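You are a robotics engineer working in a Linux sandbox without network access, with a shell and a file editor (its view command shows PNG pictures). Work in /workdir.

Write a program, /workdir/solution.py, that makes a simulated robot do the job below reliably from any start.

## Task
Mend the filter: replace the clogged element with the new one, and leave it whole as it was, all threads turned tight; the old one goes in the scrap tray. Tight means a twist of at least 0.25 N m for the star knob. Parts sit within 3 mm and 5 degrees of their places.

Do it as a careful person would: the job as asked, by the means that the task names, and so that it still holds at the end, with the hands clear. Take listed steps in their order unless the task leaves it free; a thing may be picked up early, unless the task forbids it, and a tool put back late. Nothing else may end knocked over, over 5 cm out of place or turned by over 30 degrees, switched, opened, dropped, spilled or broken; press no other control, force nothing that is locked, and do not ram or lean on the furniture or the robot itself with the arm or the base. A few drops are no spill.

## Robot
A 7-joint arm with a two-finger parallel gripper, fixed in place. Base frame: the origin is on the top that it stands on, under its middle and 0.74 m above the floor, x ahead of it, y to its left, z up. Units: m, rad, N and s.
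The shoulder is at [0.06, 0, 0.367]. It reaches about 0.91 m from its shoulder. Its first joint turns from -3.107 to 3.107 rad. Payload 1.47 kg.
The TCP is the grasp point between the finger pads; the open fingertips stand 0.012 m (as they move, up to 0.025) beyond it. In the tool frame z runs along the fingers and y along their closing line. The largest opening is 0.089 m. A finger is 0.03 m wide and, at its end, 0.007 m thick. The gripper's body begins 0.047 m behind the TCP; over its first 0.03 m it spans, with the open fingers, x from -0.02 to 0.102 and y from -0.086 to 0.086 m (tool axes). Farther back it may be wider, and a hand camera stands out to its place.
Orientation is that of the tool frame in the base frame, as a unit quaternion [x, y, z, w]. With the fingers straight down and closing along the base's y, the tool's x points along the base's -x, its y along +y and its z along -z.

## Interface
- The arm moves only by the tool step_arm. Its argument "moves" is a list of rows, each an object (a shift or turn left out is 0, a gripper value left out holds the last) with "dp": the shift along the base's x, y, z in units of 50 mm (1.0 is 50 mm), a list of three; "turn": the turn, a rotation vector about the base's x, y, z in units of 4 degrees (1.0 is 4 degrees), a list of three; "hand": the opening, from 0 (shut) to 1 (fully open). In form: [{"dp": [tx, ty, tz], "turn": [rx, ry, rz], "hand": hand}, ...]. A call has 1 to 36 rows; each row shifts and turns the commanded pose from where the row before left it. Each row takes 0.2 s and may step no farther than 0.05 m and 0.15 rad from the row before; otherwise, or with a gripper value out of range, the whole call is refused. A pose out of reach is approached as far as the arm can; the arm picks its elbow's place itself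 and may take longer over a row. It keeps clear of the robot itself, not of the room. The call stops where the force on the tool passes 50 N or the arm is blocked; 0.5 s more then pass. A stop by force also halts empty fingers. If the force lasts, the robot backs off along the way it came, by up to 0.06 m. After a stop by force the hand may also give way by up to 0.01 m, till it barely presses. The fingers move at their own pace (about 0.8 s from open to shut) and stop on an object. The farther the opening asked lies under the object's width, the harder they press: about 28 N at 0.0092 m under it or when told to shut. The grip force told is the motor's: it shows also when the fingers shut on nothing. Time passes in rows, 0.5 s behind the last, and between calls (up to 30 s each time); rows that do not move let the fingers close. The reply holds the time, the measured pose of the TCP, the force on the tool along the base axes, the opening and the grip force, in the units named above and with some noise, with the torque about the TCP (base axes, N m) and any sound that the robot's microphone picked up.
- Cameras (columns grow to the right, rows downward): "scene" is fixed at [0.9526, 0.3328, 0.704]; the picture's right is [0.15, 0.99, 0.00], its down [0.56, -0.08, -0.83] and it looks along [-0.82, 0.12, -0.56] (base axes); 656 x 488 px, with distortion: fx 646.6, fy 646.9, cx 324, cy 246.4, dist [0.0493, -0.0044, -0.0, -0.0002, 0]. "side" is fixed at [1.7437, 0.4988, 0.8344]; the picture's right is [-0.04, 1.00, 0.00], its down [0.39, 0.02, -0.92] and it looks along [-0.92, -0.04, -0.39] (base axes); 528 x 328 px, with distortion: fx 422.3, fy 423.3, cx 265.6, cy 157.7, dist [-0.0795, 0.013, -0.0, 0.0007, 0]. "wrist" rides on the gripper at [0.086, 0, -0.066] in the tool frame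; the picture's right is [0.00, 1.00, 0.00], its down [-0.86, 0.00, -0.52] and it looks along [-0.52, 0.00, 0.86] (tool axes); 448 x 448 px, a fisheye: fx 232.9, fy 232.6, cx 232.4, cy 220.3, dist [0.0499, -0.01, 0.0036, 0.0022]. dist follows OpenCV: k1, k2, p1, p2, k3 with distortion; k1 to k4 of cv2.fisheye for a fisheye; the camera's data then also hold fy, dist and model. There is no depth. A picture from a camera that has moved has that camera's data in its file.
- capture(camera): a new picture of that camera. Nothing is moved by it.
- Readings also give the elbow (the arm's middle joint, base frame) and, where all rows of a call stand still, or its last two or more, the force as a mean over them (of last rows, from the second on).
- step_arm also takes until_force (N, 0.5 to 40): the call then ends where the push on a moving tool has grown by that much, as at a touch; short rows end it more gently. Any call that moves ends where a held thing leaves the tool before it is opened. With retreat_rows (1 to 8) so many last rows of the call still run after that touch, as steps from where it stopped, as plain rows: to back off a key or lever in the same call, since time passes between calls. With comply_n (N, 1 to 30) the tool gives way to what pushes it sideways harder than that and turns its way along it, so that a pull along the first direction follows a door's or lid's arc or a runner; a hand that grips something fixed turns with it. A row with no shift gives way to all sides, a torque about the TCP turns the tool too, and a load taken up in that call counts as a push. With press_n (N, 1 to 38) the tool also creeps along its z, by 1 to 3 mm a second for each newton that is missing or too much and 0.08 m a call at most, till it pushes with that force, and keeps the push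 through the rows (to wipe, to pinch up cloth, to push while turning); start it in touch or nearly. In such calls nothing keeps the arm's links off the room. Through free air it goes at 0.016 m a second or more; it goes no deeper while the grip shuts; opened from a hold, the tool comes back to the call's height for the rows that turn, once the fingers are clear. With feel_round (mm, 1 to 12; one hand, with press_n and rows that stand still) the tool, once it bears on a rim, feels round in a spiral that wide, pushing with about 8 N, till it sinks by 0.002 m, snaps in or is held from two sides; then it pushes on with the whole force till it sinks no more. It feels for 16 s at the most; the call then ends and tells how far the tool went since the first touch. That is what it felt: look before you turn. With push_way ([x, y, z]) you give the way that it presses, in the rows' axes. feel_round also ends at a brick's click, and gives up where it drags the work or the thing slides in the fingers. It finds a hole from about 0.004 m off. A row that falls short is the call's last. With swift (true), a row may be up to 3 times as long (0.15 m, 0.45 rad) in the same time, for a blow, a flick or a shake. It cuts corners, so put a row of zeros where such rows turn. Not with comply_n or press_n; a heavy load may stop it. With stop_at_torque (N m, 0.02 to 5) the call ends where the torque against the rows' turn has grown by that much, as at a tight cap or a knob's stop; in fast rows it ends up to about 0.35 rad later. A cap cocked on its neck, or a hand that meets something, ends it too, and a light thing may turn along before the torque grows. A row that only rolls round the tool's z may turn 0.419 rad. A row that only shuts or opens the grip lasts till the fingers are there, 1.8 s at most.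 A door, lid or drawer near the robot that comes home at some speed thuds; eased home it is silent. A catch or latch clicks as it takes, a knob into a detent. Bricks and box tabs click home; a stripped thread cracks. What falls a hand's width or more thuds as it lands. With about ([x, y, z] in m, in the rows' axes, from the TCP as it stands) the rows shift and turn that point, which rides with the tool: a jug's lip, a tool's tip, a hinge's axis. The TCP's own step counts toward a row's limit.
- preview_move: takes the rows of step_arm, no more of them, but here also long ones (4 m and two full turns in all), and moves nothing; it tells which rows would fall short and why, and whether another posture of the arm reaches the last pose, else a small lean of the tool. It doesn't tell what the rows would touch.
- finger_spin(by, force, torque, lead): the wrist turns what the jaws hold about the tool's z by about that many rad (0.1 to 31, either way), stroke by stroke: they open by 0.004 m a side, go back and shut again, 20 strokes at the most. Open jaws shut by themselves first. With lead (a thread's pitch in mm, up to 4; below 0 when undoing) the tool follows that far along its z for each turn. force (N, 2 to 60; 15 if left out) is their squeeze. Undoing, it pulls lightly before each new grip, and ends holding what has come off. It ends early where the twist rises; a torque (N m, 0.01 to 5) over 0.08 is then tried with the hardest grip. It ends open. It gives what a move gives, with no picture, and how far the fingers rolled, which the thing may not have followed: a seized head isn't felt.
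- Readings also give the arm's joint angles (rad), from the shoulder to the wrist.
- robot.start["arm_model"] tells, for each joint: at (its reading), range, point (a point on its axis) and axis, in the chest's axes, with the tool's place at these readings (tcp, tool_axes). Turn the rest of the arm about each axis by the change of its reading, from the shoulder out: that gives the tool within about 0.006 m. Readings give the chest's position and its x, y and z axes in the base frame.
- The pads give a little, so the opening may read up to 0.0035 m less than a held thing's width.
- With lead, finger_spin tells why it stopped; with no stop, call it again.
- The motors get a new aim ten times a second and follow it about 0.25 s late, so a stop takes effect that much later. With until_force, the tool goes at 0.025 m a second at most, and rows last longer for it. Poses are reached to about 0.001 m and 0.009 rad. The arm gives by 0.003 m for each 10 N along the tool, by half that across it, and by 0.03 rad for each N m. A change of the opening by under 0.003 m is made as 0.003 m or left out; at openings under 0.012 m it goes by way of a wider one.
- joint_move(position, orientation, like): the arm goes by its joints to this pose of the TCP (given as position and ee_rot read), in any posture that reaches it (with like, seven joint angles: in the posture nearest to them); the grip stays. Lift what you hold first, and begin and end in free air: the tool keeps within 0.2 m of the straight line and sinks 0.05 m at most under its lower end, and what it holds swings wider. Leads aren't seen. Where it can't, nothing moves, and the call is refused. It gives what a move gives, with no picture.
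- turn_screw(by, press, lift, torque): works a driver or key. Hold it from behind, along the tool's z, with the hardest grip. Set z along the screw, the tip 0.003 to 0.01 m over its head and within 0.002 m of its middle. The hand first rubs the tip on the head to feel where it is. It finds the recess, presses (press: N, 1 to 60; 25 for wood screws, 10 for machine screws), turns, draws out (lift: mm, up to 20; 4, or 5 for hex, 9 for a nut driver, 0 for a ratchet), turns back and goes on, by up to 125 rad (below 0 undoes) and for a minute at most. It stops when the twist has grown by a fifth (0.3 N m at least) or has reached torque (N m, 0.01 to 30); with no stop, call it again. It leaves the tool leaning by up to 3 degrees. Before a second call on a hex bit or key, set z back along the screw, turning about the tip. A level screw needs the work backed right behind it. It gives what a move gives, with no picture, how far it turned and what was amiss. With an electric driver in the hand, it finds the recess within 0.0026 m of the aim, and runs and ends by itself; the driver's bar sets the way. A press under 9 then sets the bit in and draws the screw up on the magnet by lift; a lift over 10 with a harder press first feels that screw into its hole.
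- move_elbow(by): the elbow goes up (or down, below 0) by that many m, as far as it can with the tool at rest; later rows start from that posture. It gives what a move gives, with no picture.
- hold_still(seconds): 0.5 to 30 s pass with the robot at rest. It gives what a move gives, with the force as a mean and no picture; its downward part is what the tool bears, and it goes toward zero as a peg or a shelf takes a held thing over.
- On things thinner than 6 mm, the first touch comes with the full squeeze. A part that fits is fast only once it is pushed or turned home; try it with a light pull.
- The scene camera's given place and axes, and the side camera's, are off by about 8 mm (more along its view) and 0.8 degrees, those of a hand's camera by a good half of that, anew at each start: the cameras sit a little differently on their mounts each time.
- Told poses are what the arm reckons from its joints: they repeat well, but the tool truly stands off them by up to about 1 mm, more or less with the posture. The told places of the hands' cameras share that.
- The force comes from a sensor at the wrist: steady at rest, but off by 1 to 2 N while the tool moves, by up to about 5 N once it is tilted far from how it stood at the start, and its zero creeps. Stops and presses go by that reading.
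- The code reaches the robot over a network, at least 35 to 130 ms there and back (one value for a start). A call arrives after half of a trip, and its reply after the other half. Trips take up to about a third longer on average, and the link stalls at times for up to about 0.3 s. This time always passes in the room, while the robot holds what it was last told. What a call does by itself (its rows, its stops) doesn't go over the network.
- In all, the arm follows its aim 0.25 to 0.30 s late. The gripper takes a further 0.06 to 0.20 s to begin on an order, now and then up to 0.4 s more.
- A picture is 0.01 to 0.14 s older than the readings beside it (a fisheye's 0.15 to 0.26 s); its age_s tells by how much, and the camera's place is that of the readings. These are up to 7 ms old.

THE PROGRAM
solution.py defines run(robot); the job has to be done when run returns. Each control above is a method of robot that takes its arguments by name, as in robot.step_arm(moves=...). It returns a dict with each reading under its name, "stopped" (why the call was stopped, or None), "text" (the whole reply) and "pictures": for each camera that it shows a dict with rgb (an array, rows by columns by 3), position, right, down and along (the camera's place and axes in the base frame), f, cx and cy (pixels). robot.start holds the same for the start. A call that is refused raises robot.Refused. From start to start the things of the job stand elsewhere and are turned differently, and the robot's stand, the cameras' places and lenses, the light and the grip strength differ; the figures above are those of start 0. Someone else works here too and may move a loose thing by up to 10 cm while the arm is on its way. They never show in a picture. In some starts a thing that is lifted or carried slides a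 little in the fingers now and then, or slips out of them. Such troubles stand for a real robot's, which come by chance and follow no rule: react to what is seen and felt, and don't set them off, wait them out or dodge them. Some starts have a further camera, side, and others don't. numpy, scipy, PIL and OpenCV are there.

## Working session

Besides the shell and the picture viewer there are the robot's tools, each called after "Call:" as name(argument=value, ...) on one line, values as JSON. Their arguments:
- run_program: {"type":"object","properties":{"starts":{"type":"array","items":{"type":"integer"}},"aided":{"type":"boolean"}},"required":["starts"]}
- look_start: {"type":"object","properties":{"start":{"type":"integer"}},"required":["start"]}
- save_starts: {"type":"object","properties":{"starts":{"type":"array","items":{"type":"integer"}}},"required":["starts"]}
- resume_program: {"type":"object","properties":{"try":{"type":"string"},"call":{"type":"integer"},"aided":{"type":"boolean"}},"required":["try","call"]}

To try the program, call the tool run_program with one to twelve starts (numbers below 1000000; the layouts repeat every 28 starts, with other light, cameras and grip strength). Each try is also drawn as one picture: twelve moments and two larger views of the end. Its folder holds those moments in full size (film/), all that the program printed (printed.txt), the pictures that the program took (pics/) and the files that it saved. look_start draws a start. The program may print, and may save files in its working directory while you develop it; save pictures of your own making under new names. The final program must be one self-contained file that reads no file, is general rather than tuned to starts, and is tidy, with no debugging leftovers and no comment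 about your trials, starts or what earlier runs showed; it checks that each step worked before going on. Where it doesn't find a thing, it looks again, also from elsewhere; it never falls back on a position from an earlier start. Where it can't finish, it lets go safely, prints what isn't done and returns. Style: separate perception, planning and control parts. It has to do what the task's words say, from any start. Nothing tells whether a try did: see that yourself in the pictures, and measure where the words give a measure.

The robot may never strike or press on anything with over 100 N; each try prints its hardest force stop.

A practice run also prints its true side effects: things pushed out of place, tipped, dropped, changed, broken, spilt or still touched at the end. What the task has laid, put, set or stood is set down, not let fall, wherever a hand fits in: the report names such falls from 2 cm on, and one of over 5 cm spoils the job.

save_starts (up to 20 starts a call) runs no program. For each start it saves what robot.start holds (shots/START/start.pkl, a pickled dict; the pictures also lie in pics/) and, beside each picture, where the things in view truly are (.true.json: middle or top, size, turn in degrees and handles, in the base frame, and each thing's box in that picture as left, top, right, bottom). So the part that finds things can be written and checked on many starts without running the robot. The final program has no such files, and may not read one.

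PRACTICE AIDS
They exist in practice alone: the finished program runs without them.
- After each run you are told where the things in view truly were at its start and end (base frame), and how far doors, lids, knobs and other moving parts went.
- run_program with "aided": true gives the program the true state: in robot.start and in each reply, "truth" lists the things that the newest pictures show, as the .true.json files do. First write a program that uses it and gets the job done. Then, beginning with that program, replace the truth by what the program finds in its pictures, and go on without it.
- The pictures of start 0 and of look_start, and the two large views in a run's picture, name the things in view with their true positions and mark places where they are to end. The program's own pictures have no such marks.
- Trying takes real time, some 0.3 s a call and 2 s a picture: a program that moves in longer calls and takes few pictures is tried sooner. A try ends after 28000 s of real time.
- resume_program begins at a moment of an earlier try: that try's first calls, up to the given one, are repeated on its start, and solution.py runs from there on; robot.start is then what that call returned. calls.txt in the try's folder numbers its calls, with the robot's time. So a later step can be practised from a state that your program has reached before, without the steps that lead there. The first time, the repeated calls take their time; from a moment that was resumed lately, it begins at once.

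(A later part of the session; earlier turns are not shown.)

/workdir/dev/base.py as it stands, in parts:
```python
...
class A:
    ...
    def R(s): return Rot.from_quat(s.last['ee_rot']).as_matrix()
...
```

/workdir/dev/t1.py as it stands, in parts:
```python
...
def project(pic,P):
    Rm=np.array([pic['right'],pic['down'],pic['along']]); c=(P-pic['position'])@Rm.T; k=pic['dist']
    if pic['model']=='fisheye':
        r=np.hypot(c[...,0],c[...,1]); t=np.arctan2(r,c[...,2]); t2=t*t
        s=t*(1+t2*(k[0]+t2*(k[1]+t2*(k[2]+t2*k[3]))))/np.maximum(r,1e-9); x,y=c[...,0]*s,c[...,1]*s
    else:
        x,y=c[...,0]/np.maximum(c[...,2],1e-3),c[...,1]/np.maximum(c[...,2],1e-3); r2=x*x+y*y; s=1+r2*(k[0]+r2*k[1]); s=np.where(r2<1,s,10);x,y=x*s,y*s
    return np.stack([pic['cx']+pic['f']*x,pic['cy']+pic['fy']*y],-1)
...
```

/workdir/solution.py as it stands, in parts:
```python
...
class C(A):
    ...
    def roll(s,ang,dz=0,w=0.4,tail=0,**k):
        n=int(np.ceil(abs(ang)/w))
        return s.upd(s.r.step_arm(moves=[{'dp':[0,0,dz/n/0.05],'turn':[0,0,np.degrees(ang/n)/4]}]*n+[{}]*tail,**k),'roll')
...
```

View /workdir/v.png

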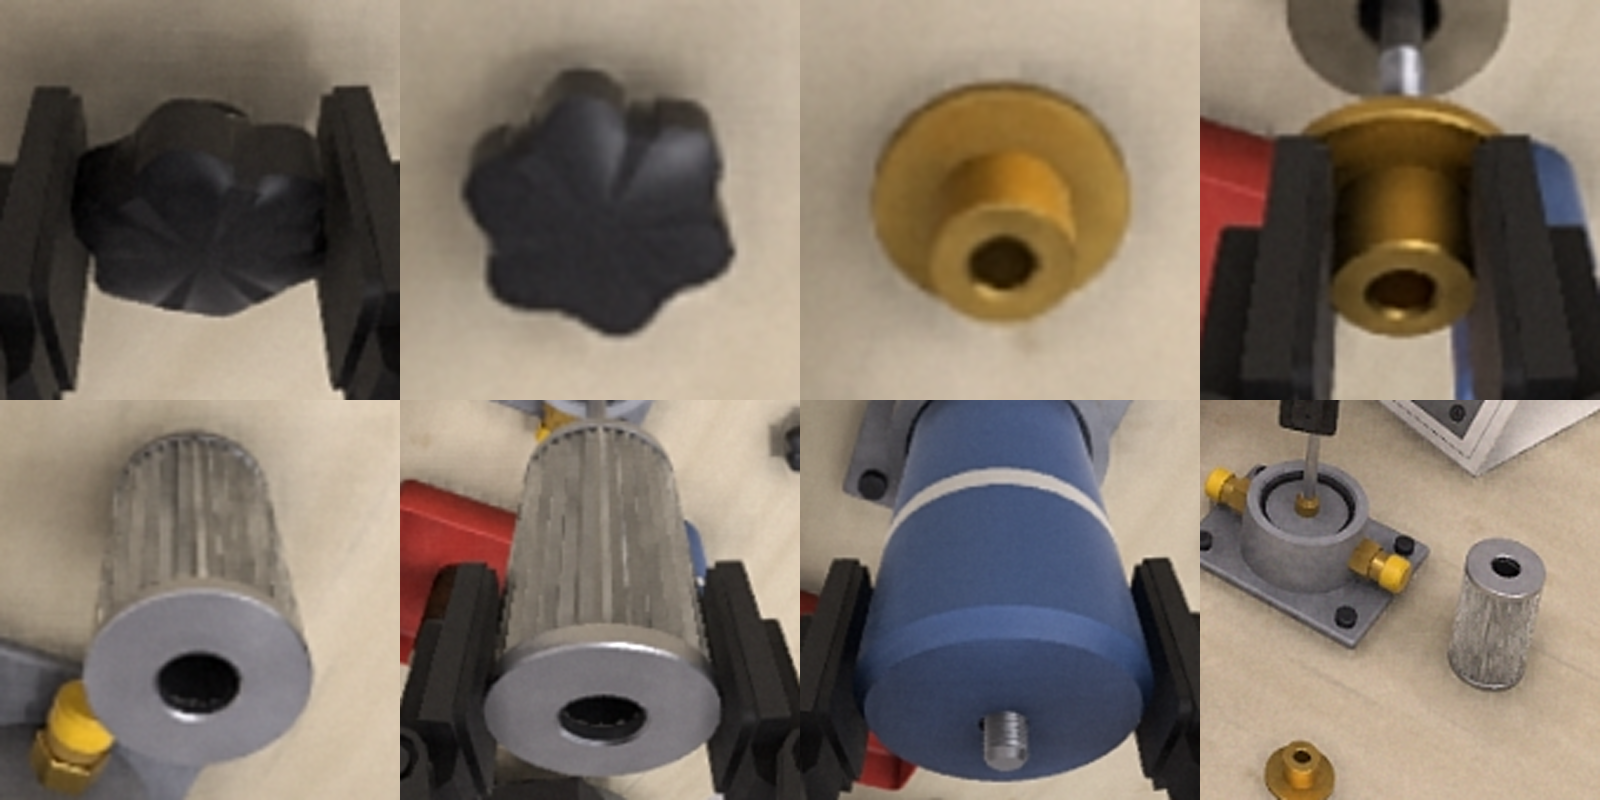

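```bash
mkdir -p /workdir/src; cd /workdir; cat > src/a_head.py <<'E'
"""Replace the clogged element of a coolant filter.

The filter is a stack on a threaded rod: element, brass cap, bowl, star knob.
The file has four parts: models of the things, perception, planning, control.
"""
from dataclasses import dataclass, field, replace

import cv2
import numpy as np
from scipy import ndimage
from scipy.optimize import least_squares
from scipy.spatial.transform import Rotation

UP = np.array([0.0, 0.0, 1.0])


class Trouble(Exception):
    """A step could not be finished."""


def unit(v):
    return v / np.maximum(np.linalg.norm(v, axis=-1, keepdims=True), 1e-12)


def rot(vector):
    return Rotation.from_rotvec(vector).as_matrix()


def rotvec(matrix):
    return Rotation.from_matrix(matrix).as_rotvec()


def wrap(angle, period=2 * np.pi):
    return (angle + period / 2) % period - period / 2


def heading(angle):
    return np.array([np.cos(angle), np.sin(angle), 0.0])


def at(xy, z):
    return np.array([xy[0], xy[1], z], float)


@dataclass(frozen=True)
class Pose:
    """A place and axes. A part's origin is the middle of its foot, its z the bore."""
    p: np.ndarray
    R: np.ndarray = field(default_factory=lambda: np.eye(3))

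    def __matmul__(self, other):
        return Pose(self.p + self.R @ other.p, self.R @ other.R)

    def inverse(self):
        return Pose(-self.R.T @ self.p, self.R.T)

    def to_outer(self, points):
        return np.asarray(points) @ self.R.T + self.p

    def to_inner(self, points):
        return (np.asarray(points) - self.p) @ self.R

    def shifted(self, by):
        return Pose(self.p + by, self.R)

    @property
    def axis(self):
        return self.R[:, 2]

    @property
    def tilt(self):
        return float(np.arccos(np.clip(self.R[2, 2], -1, 1)))

    @property
    def yaw(self):
        return float(np.arctan2(self.R[1, 0], self.R[0, 0]))

E
cat > src/b_models.py <<'E'

# ---------------------------------------------------------------------------
# Models of the things
# ---------------------------------------------------------------------------

@dataclass(frozen=True)
class Part:
    """A turned part: its outline and the edges that show on it."""
    name: str
    colour: str
    profile: tuple          # (z, radius) from the foot to the top
    rims: tuple             # (z, radius, cue, side): circles that show as edges
    walls: tuple            # (z from, z to, radius): cylinders that show in outline
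    grip_z: float           # where the middle of the grip lies, above the foot
    grip_width: float
    seat_z: float           # height of its foot in the assembled filter
    lobe_depth: float = 0.0

    @property
    def height(self):
        return self.profile[-1][0]

    @property
    def radius(self):
        return max(r for _, r in self.profile)

    def lobed(self, radius, angle):
        """The radius at that angle; only the widest rings carry the six lobes."""
        depth = self.lobe_depth * (radius > 0.7 * self.radius)
        return radius - depth * (1 - np.cos(6 * angle)) / 2

    def contains(self, points, margin=0.0):
        """Which points (in the part's frame) lie deeper in it than the margin."""
        z = points[..., 2]
        radius = np.interp(z, *zip(*self.profile))
        radius = self.lobed(radius, np.arctan2(points[..., 1], points[..., 0]))
        inside = np.hypot(points[..., 0], points[..., 1]) < radius - margin
        return inside & (z > margin) & (z < self.height - margin)

    def ring(self, z, radius, count):
        angle = np.arange(count) * 2 * np.pi / count
        r = self.lobed(np.full(count, radius), angle)
        return np.stack([r * np.cos(angle), r * np.sin(angle), np.full(count, z)], -1)


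KNOB = Part("star knob", "dark",
            profile=((0, 0.010), (0.0119, 0.010), (0.012, 0.020), (0.022, 0.020), (0.0245, 0.004)),
            rims=((0.012, 0.020, "dark", "outline"), (0.022, 0.020, "dark", "outline")),
            walls=(), grip_z=0.017, grip_width=0.036, seat_z=0.144, lobe_depth=0.004)
BOWL = Part("filter bowl", "blue",
            profile=((0, 0.029), (0.100, 0.029), (0.104, 0.026)),
            rims=((0.104, 0.026, "blue", "outline"), (0.100, 0.029, "blue", "outline"),
                  (0.055, 0.029, "blue", "below"), (0.061, 0.029, "blue", "above")),
            walls=((0.016, 0.052, 0.029), (0.064, 0.099, 0.029)),
            grip_z=0.085, grip_width=0.058, seat_z=0.040)
CAP = Part("brass cap", "brass",
           profile=((0, 0.019), (0.004, 0.019), (0.0041, 0.010), (0.019, 0.010)),
           rims=((0.0, 0.019, "brass", "outline"), (0.004, 0.019, "brass", "outline"),
                 (0.019, 0.010, "brass", "outline"), (0.019, 0.0046, "dark", "inside")),
           walls=(), grip_z=0.012, grip_width=0.020, seat_z=0.120)
NEW = Part("new element", "grey",
           profile=((0, 0.022), (0.080, 0.022)),
           rims=((0.080, 0.022, "grey", "outline"), (0.0, 0.022, "dark", "outline"),
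                 (0.080, 0.008, "dark", "inside")),
           walls=(), grip_z=0.066, grip_width=0.044, seat_z=0.040)
OLD = replace(NEW, name="clogged element", colour="dark",
              rims=((0.080, 0.022, "any", "outline"), (0.0, 0.022, "dark", "outline"),
                    (0.080, 0.008, "dark", "inside")),
              walls=((0.014, 0.074, 0.0215),))

ROD_TOP = 0.152
PITCH = 0.00125
BASE_RADIUS, BASE_HEIGHT = 0.078, 0.052
TRAY_SIZE, TRAY_FLOOR = np.array([0.160, 0.130, 0.035]), 0.004
LEAFLET_SIZE = np.array([0.420, 0.193, 0.265])

E
cat > src/c_view.py <<'E'

# ---------------------------------------------------------------------------
# Perception
# ---------------------------------------------------------------------------

def ramp(x, low, high):
    return np.clip((x - low) / (high - low), 0, 1)


class View:
    """A picture with its camera. Colours are taken relative to the bench's wood."""

    def __init__(self, picture, tool=None, gap=None):
        self.rgb = picture["rgb"].astype(np.float32)
        axes = np.array([picture["right"], picture["down"], picture["along"]], float).T
        self.told = Pose(np.array(picture["position"], float), Rotation.from_matrix(axes).as_matrix())
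        self.camera = self.told
        self.focal = np.array([picture["f"], picture.get("fy", picture["f"])])
        self.centre = np.array([picture["cx"], picture["cy"]])
        self.dist = np.array(picture.get("dist", np.zeros(5)), float)
        self.fisheye = picture.get("model") == "fisheye"
        self.tool, self.gap = tool, gap
        self.valid = self._valid_pixels()
        self.cues = self._colour_cues()

    def mounted(self, error):
        """The camera's pose under a mounting error (shift, then turn, in its own axes)."""
        return self.told @ Pose(error[:3], rot(error[3:]))

    def project(self, points, camera=None):
        c = (camera or self.camera).to_inner(points)
        k, off_axis = self.dist, np.maximum(np.hypot(c[..., 0], c[..., 1]), 1e-9)
        if self.fisheye:
            t = np.arctan2(off_axis, c[..., 2])
            bent = t * (1 + k[0] * t ** 2 + k[1] * t ** 4 + k[2] * t ** 6 + k[3] * t ** 8)
            bent = np.where(t < 1.4, bent, 9.0)
        else:
            t = off_axis / np.maximum(c[..., 2], 1e-6)
            bent = np.where(t < 1.2, t * (1 + k[0] * t ** 2 + k[1] * t ** 4), 9.0)
        return self.centre + self.focal * c[..., :2] * (bent / off_axis)[..., None]

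    def sample(self, image, pixels):
        """Bilinear samples of a one- or three-channel image; 0 outside it."""
        flat = pixels.reshape(-1, 2).astype(np.float32)
        padded = np.resize(flat, (len(flat) // 1024 + 1, 1024, 2))
        values = cv2.remap(image, padded, None, cv2.INTER_LINEAR)
        return values.reshape(-1, *image.shape[2:])[:len(flat)].reshape(pixels.shape[:-1] + image.shape[2:])

    def cue_at(self, cue, points):
        """A colour cue at points of the room, and whether the picture shows them."""
        pixels = self.project(points)
        return self.sample(self.cues[cue], pixels), self.sample(self.valid, pixels) > 0.99

    def _valid_pixels(self):
        """The pixels that show neither the lens's black corners nor the gripper."""
        valid = np.ones(self.rgb.shape[:2], np.uint8)
        if self.fisheye:
            rows, columns = np.indices(valid.shape)
            lit = self.rgb.max(-1) > 12
            far = np.hypot(columns - self.centre[0], rows - self.centre[1]) > 0.9 * self.focal[0]
            valid = cv2.erode((lit | ~far).astype(np.uint8), np.ones((5, 5), np.uint8))
        if self.tool is not None:
            for corners in gripper_outline(self.gap):
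                pixels = self.project(self.tool.to_outer(corners))
                cv2.fillConvexPoly(valid, cv2.convexHull(np.round(pixels).astype(np.int32)), 0)
        return valid.astype(np.float32)

    def _colour_cues(self):
        log = np.log(cv2.GaussianBlur(self.rgb, (0, 0), 0.6) + 8)
        red, blue, light = log[..., 0] - log[..., 1], log[..., 2] - log[..., 1], log[..., 1]
        plain = (self.valid > 0) & (np.abs(red - 0.08) < 0.25) & (np.abs(blue + 0.2) < 0.3) & (light > 4.3)
        if plain.sum() > 500:
            low, high = np.percentile((red - blue)[plain], [62, 90])
            plain &= (red - blue >= low) & (red - blue <= high)
        else:
            plain = self.valid > 0
        red, blue, light = (x - np.median(x[plain]) for x in (red, blue, light))
        cool = blue - red
        cues = {"blue": ramp(cool, 0.55, 0.95),
                "red": ramp(red, 0.4, 0.8),
                "brass": ramp(-blue, 0.18, 0.5) * ramp(-red, -0.6, -0.45),
                "dark": ramp(-light, 0.45, 1.05),
                "grey": ramp(cool, 0.07, 0.2) * ramp(-cool, -0.7, -0.5),
                "wood": ramp(-np.abs(cool), -0.17, -0.09) * ramp(light, -0.9, -0.6),
                "light": light}
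        cues["dark"] *= 1 - np.maximum(cues["blue"], cues["red"])
        return {name: image.astype(np.float32) for name, image in cues.items()}


def fingertip_reach(gap):
    """How far the fingertips stand beyond the TCP at that opening."""
    return float(np.interp(gap, [0, 0.02, 0.04, 0.06, 0.075, 0.089],
                           [0.025, 0.025, 0.0235, 0.0205, 0.017, 0.012]))


def box(xs, ys, zs):
    return np.array([[x, y, z] for x in xs for y in ys for z in zs], float)


def gripper_outline(gap):
    """Blocks (tool frame) that cover what the wrist camera sees of the gripper."""
    tip, pad = fingertip_reach(gap), gap / 2
    blocks = [box((-0.022, 0.022), (-0.07, -0.02, 0.02, 0.07), (-0.07, -0.040))]
    for side in (-1, 1):
        blocks.append(box((-0.018, 0.018), (side * (pad - 0.001), side * (pad + 0.012)), (-0.06, tip + 0.003)))
        blocks.append(box((-0.020, 0.020), (side * (pad + 0.004), side * (pad + 0.024)), (-0.06, tip - 0.02)))
        blocks.append(box((-0.020, 0.020), (side * (pad + 0.004), side * 0.09), (-0.06, tip - 0.042)))
    return blocks


def model_edges(part, pose, view, covers=()):
    """The part's edges that the camera can see: points, tangents and a point on
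    the side where the cue is high (all in the part's frame), and the cues."""
    eye = pose.to_inner(view.camera.p)
    points, tangents, inner, cues, outline = [], [], [], [], []

    def add(where, along, towards, cue, in_outline):
        points.append(where), tangents.append(along), inner.append(towards)
        cues.extend([cue] * len(where)), outline.extend([in_outline] * len(where))

    for z, radius, cue, side in part.rims:
        ring = part.ring(z, radius, 72 if radius > 0.015 else 36)
        towards = {"below": ring - 0.001 * UP, "above": ring + 0.001 * UP}.get(side, ring * [0.95, 0.95, 1])
        add(ring, unit(np.roll(ring, -1, 0) - np.roll(ring, 1, 0)), towards, cue, side == "outline")
    for low, high, radius in part.walls:
        if np.hypot(*eye[:2]) > 1.1 * radius:
            spread = np.arccos(radius / np.hypot(*eye[:2]))
            for angle in np.arctan2(eye[1], eye[0]) + np.array([-spread, spread]):
                line = radius * heading(angle) + np.arange(low, high, 0.003)[:, None] * UP
                add(line, np.tile(UP, (len(line), 1)), line * [0.95, 0.95, 1], part.colour, False)
    points, tangents, inner = np.vstack(points), np.vstack(tangents), np.vstack(inner)
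    steps = np.geomspace(0.0008, 0.12, 36)[:, None, None] * unit(eye - points)
    hidden = part.contains(points + steps, 0.00015).any(0)
    hidden |= np.array(outline) & part.contains(points - steps, 0.00015).any(0)
    for other, other_pose in covers:
        hidden |= other.contains(other_pose.to_inner(pose.to_outer(points + steps)), -0.0015).any(0)
    return points[~hidden], tangents[~hidden], inner[~hidden], np.array(cues)[~hidden]


def match_edges(part, pose, view, reach, covers=()):
    """Finds the picture's edge within `reach` pixels of each model edge point.
    Gives the points (part frame), their edge pixels, the normals, and how many were sought."""
    points, tangents, inner, cues = model_edges(part, pose, view, covers)
    pixels = view.project(pose.to_outer(points))
    along = unit(view.project(pose.to_outer(points + 1e-4 * tangents)) - pixels)
    normals = along[:, ::-1] * [1, -1]
    normals *= np.sign(((pixels - view.project(pose.to_outer(inner))) * normals).sum(1))[:, None]
    offsets = np.arange(-reach - 1.5, reach + 1.6, 0.5)
    lines = pixels[:, None] + offsets[:, None] * normals[:, None]
    shown = view.sample(view.valid, lines[:, np.abs(offsets) <= 2]).min(1) > 0.99
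    points, pixels, normals, lines, cues = (x[shown] for x in (points, pixels, normals, lines, cues))
    if len(points) == 0:
        return points, pixels, normals, 0
    slope = ndimage.gaussian_filter1d(view.sample(view.rgb, lines), 1.4, axis=1, order=1, mode="nearest")
    strength = np.linalg.norm(slope, axis=-1)
    fall = np.ones_like(strength)
    for cue in set(cues) - {"any"}:
        image = -view.cues["light"] if cue == "dark" else view.cues[cue]
        values = view.sample(image, lines[cues == cue])
        fall[cues == cue] = ramp(-ndimage.gaussian_filter1d(values, 2, axis=1, order=1, mode="nearest"), 0, 0.04)
    merit = strength * fall * np.exp(-0.5 * (offsets / (reach + 1)) ** 2) * (view.sample(view.valid, lines) > 0.99)
    peaks = (strength[:, 1:-1] >= strength[:, :-2]) & (strength[:, 1:-1] > strength[:, 2:])
    merit = merit[:, 1:-1] * peaks * (np.abs(offsets[1:-1]) <= reach)
    rows, best = np.arange(len(points)), merit.argmax(1) + 1
    before, top, after = (strength[rows, best + i] for i in (-1, 0, 1))
    found = merit.max(1) > 2.0
    shift = offsets[best] + 0.25 * (after - before) / np.maximum(2 * top - before - after, 1e-6)
    return points[found], (pixels + shift[:, None] * normals)[found], normals[found], len(points)


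def edge_errors(view, pose, match, camera=None):
    points, pixels, normals, _ = match
    return ((view.project(pose.to_outer(points), camera) - pixels) * normals).sum(1)


def fit_part(part, pose, views, freedom, reaches=(5, 3, 2, 1.5), covers=()):
    """Moves the pose along the rows of `freedom` (shift and turn about the grip
    point, each scaled to its likely size) till the edges fit the pictures.
    Gives the pose and the share of its edges that the pictures confirm."""
    pivot, freedom = pose.to_outer(part.grip_z * UP), np.atleast_2d(freedom)

    def moved(x):
        change = x @ freedom
        turn = rot(change[3:])
        return Pose(pivot + change[:3] + turn @ (pose.p - pivot), turn @ pose.R)

    def errors(x):
        return np.concatenate([edge_errors(v, moved(x), m) for v, m in zip(views, matches)] + [0.5 * x])

    x = np.zeros(len(freedom))
    for reach in reaches:
        matches = [match_edges(part, moved(x), view, reach, covers) for view in views]
        if sum(len(m[0]) for m in matches) < 8:
            return pose, 0.0
        x = least_squares(errors, x, loss="cauchy", f_scale=max(0.4, reach / 4), max_nfev=15).x
    return moved(x), float((np.abs(errors(x)[:-len(x)]) < 0.8).sum() / sum(m[3] for m in matches))


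def freedom_on_bench(shift=0.005):
    """Sliding and spinning on a level top."""
    return np.diag([shift, shift, 0, 0, 0, 0.5])[[0, 1, 5]]


def calibrate(views, centre):
    """Finds the wrist camera's mounting error and the filter's axis from views
    taken all round the closed filter. Also gives the share of edges confirmed."""
    scale = np.array([0.005] * 3 + [0.008] * 3 + [0.03] * 2)

    def state(x):
        return (x * scale)[:6], Pose(at(centre[:2] + (x * scale)[6:], BOWL.seat_z))

    def errors(x):
        error, bowl = state(x)
        return np.concatenate([edge_errors(v, bowl, m, v.mounted(error)) for v, m in zip(views, matches)] + [x])

    x = np.zeros(8)
    for reach in (14, 9, 5, 3, 2, 1.5):
        error, bowl = state(x)
        for view in views:
            view.camera = view.mounted(error)
        knob = [(replace(KNOB, lobe_depth=0.0), Pose(at(bowl.p, KNOB.seat_z)))]
        matches = [match_edges(BOWL, bowl, view, reach, knob) for view in views]
        x = least_squares(errors, x, loss="cauchy", f_scale=max(0.5, reach / 4), max_nfev=15).x
    error, bowl = state(x)
    for view in views:
        view.camera = view.mounted(error)
    return error, bowl.p[:2], float((np.abs(errors(x)[:-8]) < 1).sum() / max(1, sum(m[3] for m in matches)))

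E
cat > dev/pl.py <<'E'
import glob,pickle,json,time
exec(''.join(open(f).read() for f in sorted(glob.glob('/workdir/src/[a-e]_*.py'))))
np.set_printoptions(precision=2,suppress=True,linewidth=170)
def load(st):
    D=pickle.load(open(f'/workdir/runs/010_start{st}/log.pkl','rb'))
    V=[View(l['pic'],Pose(l['p'],l['R']),l['gap']) if l['cam']=='wrist' else View(l['pic']) for l in D['log']]
    T={t['name']:t for l in D['log'] for t in l['truth']}
    return D,V,T
STS=[4,6,11,13,15,16,22,24,36,42]
def overlay(view,items,size=400,pad=12):
    allp=np.vstack([view.project(pose.to_outer(model_edges(part,pose,view,cov)[0])) for part,pose,cov in items])
    c=(allp.min(0)+allp.max(0))/2; w=(allp.max(0)-allp.min(0)).max()+2*pad; s=size/w
    M=np.array([[s,0,size/2-s*c[0]],[0,s,size/2-s*c[1]]])
    im=cv2.warpAffine((view.rgb*(0.7+0.3*view.valid[...,None])).astype(np.uint8),M,(size,size),flags=cv2.INTER_CUBIC)
    for p in allp: cv2.circle(im,tuple(np.round((M@[*p,1])*8).astype(int)),8,(0,255,0),-1,cv2.LINE_AA,3)
    return im
def show(ims,cols):
    ims=list(ims); ims+=[np.zeros_like(ims[0])]*(-len(ims)%cols)
    cv2.imwrite('/workdir/v.png',np.vstack([np.hstack(ims[i:i+cols]) for i in range(0,len(ims),cols)])[...,::-1])
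E
cat > dev/t3.py <<'E'
exec(open('/workdir/dev/pl.py').read())
ims=[]
for st in STS:
    D,V,T=load(st); W=[v for v in V if v.fisheye]; c=np.array(T['filter bowl']['centre'][:2]); t=time.time()
    e,cc,q=calibrate(W,c+[0.004,-0.003]); print(st,e[:3]*1e3,np.degrees(e[3:]),(cc-c)*1e3,'%.2f %.1fs'%(q,time.time()-t))
    kp,q=max((fit_part(KNOB,Pose(at(cc,0.144),rot(UP*a)),W[4:],freedom_on_bench(0.0005)) for a in (0,0.35,0.7)),key=lambda r:r[1])
    if st in (4,13): ims+=[overlay(W[i],[(BOWL,Pose(at(cc,0.04)),[(KNOB,kp)]),(KNOB,kp,())],500) for i in (0,4,6)]
show(ims,3)
E
python3 dev/t3.py
```

```text
4 [1.44 8.35 3.49] [1.84 0.47 0.05] [ 0.53 -0.96] 0.30 0.3s
6 [ -0.04   6.45 -12.37] [ 2.34 -0.2  -0.08] [-0.91 -0.43] 0.38 0.3s
11 [ 4.33  8.77 -5.18] [2.33 0.03 0.02] [0.19 0.28] 0.29 0.3s
13 [-1.34  4.5   1.68] [ 2.53 -0.08 -0.04] [1.02 0.15] 0.35 0.3s
15 [  0.23   7.9  -14.03] [2.51 0.79 0.03] [-0.75  0.68] 0.36 0.3s
16 [-1.74  9.5  -5.61] [ 2.53 -0.01  0.  ] [1.37 0.16] 0.33 0.3s
22 [ 0.25  6.83 -6.43] [2.37 0.05 0.02] [0.93 0.03] 0.32 0.3s
24 [-2.66  9.94 -9.41] [ 2.3  -0.19 -0.04] [ 0.12 -0.81] 0.30 0.3s
36 [ 0.94  7.32 -5.15] [ 1.91 -0.11 -0.03] [1.56 0.67] 0.35 0.3s
42 [-7.22  4.91  1.65] [2.41 0.01 0.02] [0.36 0.37] 0.38 0.3s
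```

View /workdir/v.png

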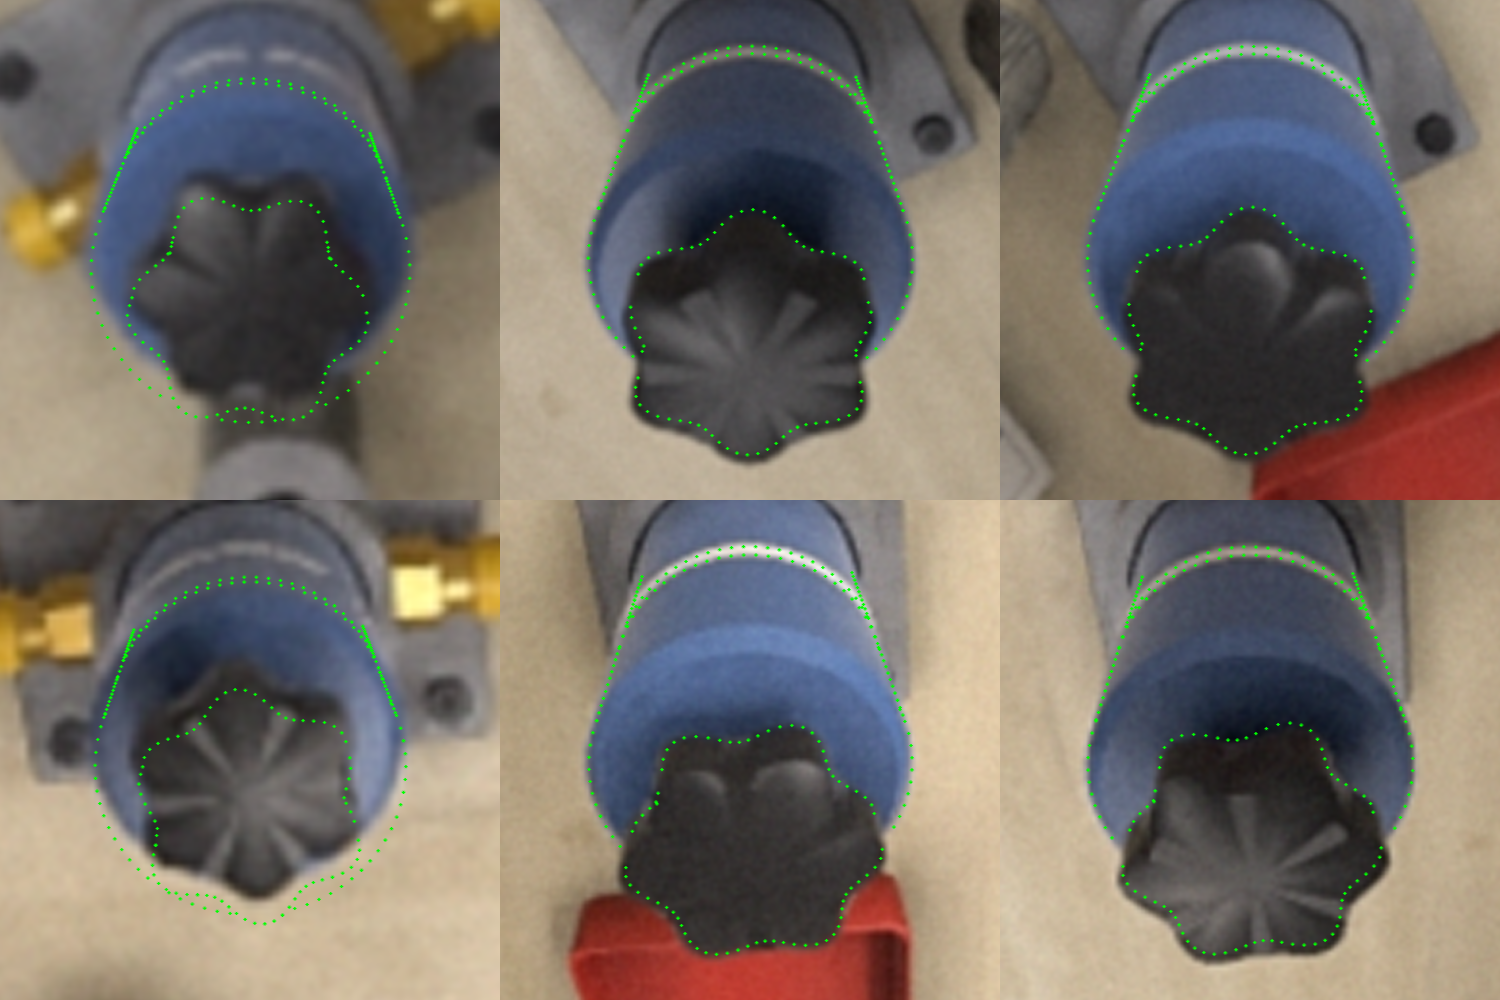

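```bash
cd /workdir; python3 - <<'E'
import re
s=open('src/c_view.py').read()
i=s.index('def calibrate(')
s=s[:i]+'''def calibrate(views, centre):
    """Finds the wrist camera's mounting error, the filter's axis and the knob's turn from
    views taken all round the closed filter. Also gives the share of edges confirmed."""
    scale = np.array([0.005] * 3 + [0.008] * 3 + [0.03] * 2 + [1.0])

    def state(x):
        x = x * scale
        axis = centre[:2] + x[6:8]
        return x[:6], Pose(at(axis, BOWL.seat_z)), Pose(at(axis, KNOB.seat_z), rot(x[8] * UP))

    def errors(x, matches):
        error, bowl, knob = state(x)
        rows = [x]
        for view, (on_bowl, on_knob) in zip(views, matches):
            camera = view.mounted(error)
            rows += [edge_errors(view, bowl, on_bowl, camera), edge_errors(view, knob, on_knob, camera)]
        return np.concatenate(rows)

    def refine(x, star, reaches):
        for reach in reaches:
            error, bowl, knob = state(x)
            for view in views:
                view.camera = view.mounted(error)
            matches = [(match_edges(BOWL, bowl, view, reach, [(star, knob)]), match_edges(star, knob, view, reach))
                       for view in views]
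            x = least_squares(errors, x, args=(matches,), loss="cauchy", f_scale=max(0.5, reach / 4), max_nfev=15).x
        sought = sum(match[3] for pair in matches for match in pair)
        return x, float((np.abs(errors(x, matches)[len(x):]) < 1).sum() / max(1, sought))

    x, _ = refine(np.zeros(9), ROUND_KNOB, (16, 12, 8, 5))
    x, share = max((refine(np.append(x[:8], turn), KNOB, (4, 3, 2, 1.5)) for turn in KNOB_TURNS), key=lambda r: r[1])
    error, _, knob = state(x)
    for view in views:
        view.camera = view.mounted(error)
    return error, knob, share

'''
open('src/c_view.py','w').write(s)
s=open('src/b_models.py').read()
s=s.replace('BOWL = Part(','''ROUND_KNOB = replace(KNOB, lobe_depth=0.0, profile=tuple((z, min(r, 0.0185)) for z, r in KNOB.profile),
                     rims=tuple((z, 0.0185, cue, side) for z, _, cue, side in KNOB.rims))
KNOB_TURNS = np.radians([0, 20, 40])
BOWL = Part(''')
open('src/b_models.py','w').write(s)
E
cat > dev/t4.py <<'E'
exec(open('/workdir/dev/pl.py').read())
B0=BOWL
BOWL=replace(B0,rims=B0.rims[:2])
prof=[]
for st in STS:
    D,V,T=load(st); W=[v for v in V if v.fisheye]; c=np.array(T['filter bowl']['centre'][:2]); t=time.time()
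    e,kp,q=calibrate(W,c+[0.004,-0.003]); print(st,e[:3]*1e3,np.degrees(e[3:]),(kp.p[:2]-c)*1e3,'%.2f %.1fs'%(q,time.time()-t), np.degrees(wrap(kp.yaw-np.radians(T['star knob']['yaw']),np.pi/3)).round(1))
    zs=np.arange(0,0.104,0.001)
    for v in W[4:]:
        d=unit((v.camera.p-kp.p)*[1,1,0]); prof.append(v.sample(v.cues['light'],v.project(at(kp.p,0.04)+0.029*d+zs[:,None]*UP)))
print({int(z*1000+.5):round(float(x),2) for z,x in zip(zs,np.mean(prof,0)) if 0.03<z<0.075})
E
python3 dev/t4.py
```

```text
4 [1.7  2.28 5.95] [-0.25  0.36  0.07] [ 0.42 -0.88] 0.49 1.5s 29.2
6 [-0.5  -1.24 -9.32] [-0.13  0.02  0.01] [-0.97 -0.42] 0.57 1.5s -29.7
11 [ 4.85  0.86 -2.14] [-0.14 -0.11 -0.06] [0.49 0.38] 0.46 1.3s -30.0
13 [-2.19 -1.85  4.98] [0.32 0.28 0.05] [0.65 0.23] 0.50 1.4s 29.7
15 [  1.07  -0.08 -11.51] [0.06 0.53 0.05] [-0.81  0.45] 0.54 1.5s -29.6
16 [-1.62  3.42 -3.32] [ 0.46 -0.02  0.02] [1.3 0.2] 0.53 1.4s 29.8
22 [ 0.65 -1.32 -4.1 ] [-0.2  -0.06 -0.04] [0.91 0.18] 0.50 1.4s -29.5
24 [-3.41  2.48 -6.59] [-0.05  0.08  0.09] [ 0.11 -0.94] 0.53 1.4s -29.0
36 [ 1.22  0.05 -3.66] [-0.44 -0.21 -0.09] [1.53 0.71] 0.55 1.4s -29.5
42 [-7.6  -1.61  4.34] [0.19 0.23 0.12] [0.57 0.35] 0.52 1.5s -29.8
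{31: -0.65, 32: -0.64, 33: -0.64, 34: -0.63, 35: -0.62, 36: -0.62, 37: -0.62, 38: -0.61, 39: -0.61, 40: -0.61, 41: -0.61, 42: -0.61, 43: -0.61, 44: -0.61, 45: -0.62, 46: -0.62, 47: -0.62, 48: -0.62, 49: -0.63, 50: -0.63, 51: -0.63, 52: -0.63, 53: -0.63, 54: -0.62, 55: -0.59, 56: -0.54, 57: -0.47, 58: -0.38, 59: -0.29, 60: -0.2, 61: -0.13, 62: -0.1, 63: -0.1, 64: -0.14, 65: -0.21, 66: -0.31, 67: -0.42, 68: -0.51, 69: -0.58, 70: -0.62, 71: -0.65, 72: -0.65, 73: -0.66, 74: -0.65}
```

```bash
cd /workdir; sed -i 's/(0.055, 0.029, "blue", "below"), (0.061, 0.029, "blue", "above")/(0.0594, 0.029, "blue", "below"), (0.0654, 0.029, "blue", "above")/; s/walls=((0.016, 0.052, 0.029), (0.064, 0.099, 0.029))/walls=((0.016, 0.056, 0.029), (0.069, 0.099, 0.029))/' src/b_models.py
cat > dev/t5.py <<'E'
exec(open('/workdir/dev/pl.py').read())
data=[]
for st in STS:
    D,V,T=load(st); W=[v for v in V if v.fisheye]; c=np.array(T['filter bowl']['centre'][:2])
    e,kp,q=calibrate(W,c+[0.004,-0.003]); print(st,e[:3]*1e3,np.degrees(e[3:]),(kp.p[:2]-c)*1e3,'%.2f'%q)
    data.append((W,e,kp))
groups=[(KNOB,z) for z,*_ in KNOB.rims]+[(BOWL,z) for z,*_ in BOWL.rims]+[(BOWL,None)]
M=[]
for W,e,kp in data:
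    bp=Pose(at(kp.p,0.04)); M.append([(match_edges(BOWL,bp,v,2.5,[(KNOB,kp)]),match_edges(KNOB,kp,v,2.5)) for v in W])
def deform(part,pts,s):
    pts=pts.copy(); rad=unit(pts*[1,1,0]); done=np.zeros(len(pts),bool); z0=pts[:,2].copy()
    for i,(p,z) in enumerate(groups):
        if p is not part: continue
        m=np.abs(z0-z)<1e-6 if z is not None else ~done; done|=m
        pts[m]+=s[2*i]*1e-3*UP+s[2*i+1]*1e-3*rad[m]
    if part is KNOB:
        th=np.arctan2(pts[:,1],pts[:,0]); pts-=rad*(s[-2]*1e-3*(1-np.cos(6*th))/2+s[-1]*1e-3*(1-np.cos(12*th))/2)[:,None]
    return pts
ns=2*len(groups)+2
def res(x):
    s=x[:ns]; w=np.ones(ns)*0.3; w[4]=100; out=[s*w]
    for k,(W,e,kp) in enumerate(data):
        y=x[ns+8*k:ns+8*k+8]; ee=e+np.r_[y[:3]*1e-3,y[3:6]*1e-3]; out.append(ee/np.array([.005]*3+[.008]*3))
        k2=kp.shifted(at(y[6:]*1e-3,0)); bp=Pose(at(k2.p,.04))
        for v,(mb,mk) in zip(W,M[k]):
            cam=v.mounted(ee); out+= [edge_errors(v,bp,(deform(BOWL,mb[0],s),)+mb[1:],cam),edge_errors(v,k2,(deform(KNOB,mk[0],s),)+mk[1:],cam)]
    return np.concatenate(out)
r=least_squares(res,np.zeros(ns+80),loss='cauchy',f_scale=0.5,max_nfev=12)
for i,(p,z) in enumerate(groups): print(p.name,z,r.x[2*i:2*i+2])
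print(r.x[ns-2:ns],np.median(np.abs(r.fun)))
E
python3 dev/t5.py
```

```text
4 [1.39 2.43 6.09] [-0.2   0.45  0.06] [ 0.42 -0.9 ] 0.36
6 [-0.61 -1.57 -9.98] [-0.19  0.03  0.02] [-1.03 -0.4 ] 0.43
11 [ 4.84  0.87 -2.25] [-0.13 -0.11 -0.06] [0.51 0.4 ] 0.34
13 [-2.03 -2.32  4.15] [0.22 0.24 0.06] [0.75 0.19] 0.38
15 [  1.11  -0.1  -11.72] [0.06 0.52 0.05] [-0.77  0.47] 0.43
16 [-1.65  3.17 -3.95] [ 0.42 -0.03  0.01] [1.32 0.12] 0.40
22 [ 0.66 -1.31 -4.15] [-0.19 -0.06 -0.04] [0.94 0.19] 0.37
24 [-3.43  2.31 -6.94] [-0.08  0.09  0.08] [ 0.13 -0.9 ] 0.39
36 [ 1.17  0.3  -3.54] [-0.36 -0.19 -0.1 ] [1.54 0.71] 0.41
42 [-7.53 -1.72  4.08] [0.17 0.2  0.13] [0.5  0.34] 0.41
star knob 0.012 [-0.15  0.13]
star knob 0.022 [0.21 0.62]
filter bowl 0.104 [-0.  0.]
filter bowl 0.1 [-0.52 -0.21]
filter bowl 0.0594 [-4.92 -1.85]
filter bowl 0.0654 [-6.48 -2.81]
filter bowl None [-0.42 -0.7 ]
[-0.2 -0.1] 0.33109992934597565
```

```bash
cd /workdir; cat >> dev/pl.py <<'E'
def overlay(view,items,size=400,pad=8,reach=1.5):
    allp=np.vstack([view.project(pose.to_outer(model_edges(part,pose,view,cov)[0])) for part,pose,cov in items])
    c=(allp.min(0)+allp.max(0))/2; w=(allp.max(0)-allp.min(0)).max()+2*pad; s=size/w
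    M=np.array([[s,0,size/2-s*c[0]],[0,s,size/2-s*c[1]]])
    im=cv2.warpAffine((view.rgb*(0.7+0.3*view.valid[...,None])).astype(np.uint8),M,(size,size),flags=cv2.INTER_CUBIC)
    def dot(p,col): cv2.circle(im,tuple(np.round((M@[*p,1])*8).astype(int)),8,col,-1,cv2.LINE_AA,3)
    for p in allp: dot(p,(255,0,0))
    for part,pose,cov in items:
        for p in match_edges(part,pose,view,reach,cov)[1]: dot(p,(0,255,0))
    return im
E
cat > dev/t3.py <<'E'
exec(open('/workdir/dev/pl.py').read())
ims=[]
for st in (4,13):
    D,V,T=load(st); W=[v for v in V if v.fisheye]; c=np.array(T['filter bowl']['centre'][:2]); t=time.time()
    e,kp,q=calibrate(W,c+[0.004,-0.003])
    ims+=[overlay(W[i],[(BOWL,Pose(at(kp.p,0.04)),[(KNOB,kp)]),(KNOB,kp,())],450) for i in (0,4,6)]
show(ims,3)
E
python3 dev/t3.py
```

```text
(no output)
```

View /workdir/v.png

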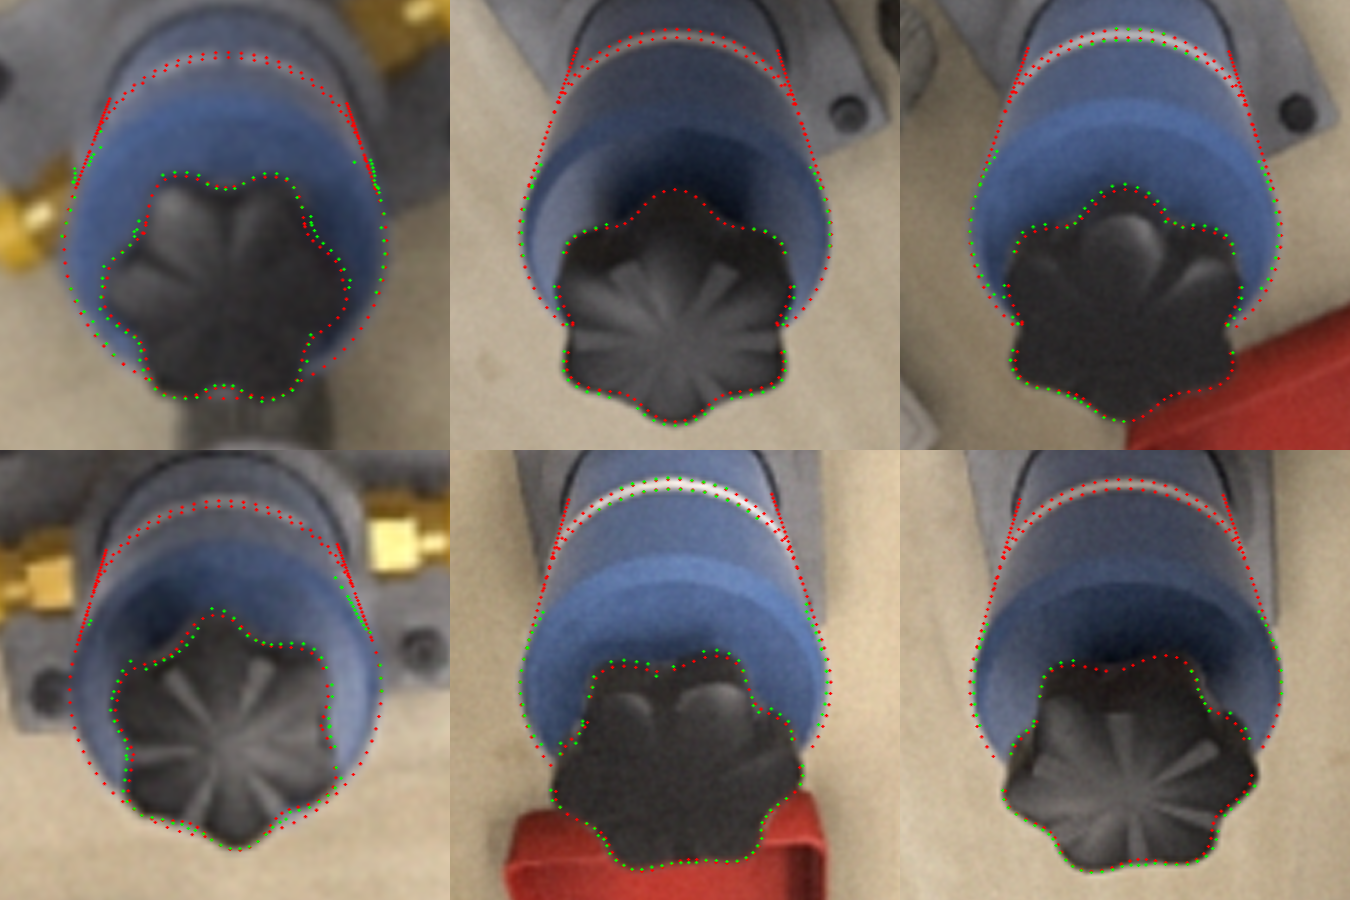

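```bash
cd /workdir; python3 - <<'E'
s=open('src/c_view.py').read()
s=s.replace('''        self.cues = self._colour_cues()
''','''        self.cues, self.levels = self._colours()
''').replace('''    def _colour_cues(self):
''','''    def _colours(self):
        """For each colour a cue from 0 to 1, and a level that falls across its edges."""
''').replace(''',
                "light": light}
''','''}
''').replace('''        return {name: image.astype(np.float32) for name, image in cues.items()}
''','''        return cues, {"blue": cool, "grey": cool, "brass": -blue, "dark": -light}
''').replace('''        image = -view.cues["light"] if cue == "dark" else view.cues[cue]
        values = view.sample(image, lines[cues == cue])
''','''        values = view.sample(view.levels[cue], lines[cues == cue])
''').replace('mode="nearest"), 0, 0.04)','mode="nearest"), 0, 0.015)')
open('src/c_view.py','w').write(s)
s=open('src/b_models.py').read()
s=s.replace('"blue", "below"','"dark", "below"').replace('"blue", "above"','"dark", "above"')
s=s.replace('(0.022, 0.020)','(0.0225, 0.020)').replace('(0.022, 0.020, "dark"','(0.0225, 0.020, "dark"').replace('(0.0245, 0.004)','(0.0247, 0.004)')
open('src/b_models.py','w').write(s)
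E
python3 dev/t5.py
```

```text
4 [1.64 1.61 5.2 ] [-0.53  0.38  0.09] [ 0.44 -0.99] 0.67
6 [ -0.59  -2.17 -10.87] [-0.45  0.02  0.01] [-1.06 -0.42] 0.76
11 [ 4.92 -0.2  -3.19] [-0.58 -0.13 -0.05] [0.54 0.36] 0.66
13 [-1.97 -3.18  3.12] [-0.12  0.19  0.04] [0.85 0.16] 0.71
15 [  1.04  -0.8  -12.6 ] [-0.24  0.54  0.06] [-0.75  0.55] 0.74
16 [-1.63  2.67 -4.66] [ 0.16 -0.03  0.01] [1.34 0.09] 0.73
22 [ 0.68 -1.71 -4.86] [-0.41 -0.06 -0.03] [0.98 0.2 ] 0.72
24 [-3.39  1.48 -7.93] [-0.44  0.07  0.09] [ 0.15 -0.86] 0.68
36 [ 1.18 -0.11 -4.21] [-0.6  -0.19 -0.07] [1.44 0.74] 0.76
42 [-7.73 -2.46  3.06] [-0.14  0.23  0.17] [0.44 0.38] 0.73
star knob 0.012 [-0.58  0.2 ]
star knob 0.0225 [-0.36  0.75]
filter bowl 0.104 [-0. -0.]
filter bowl 0.1 [-0.74 -0.02]
filter bowl 0.0594 [2.9  1.01]
filter bowl 0.0654 [-3.61 -1.6 ]
filter bowl None [ 0.15 -0.21]
[-0.18 -0.1 ] 0.3147556170238157
```

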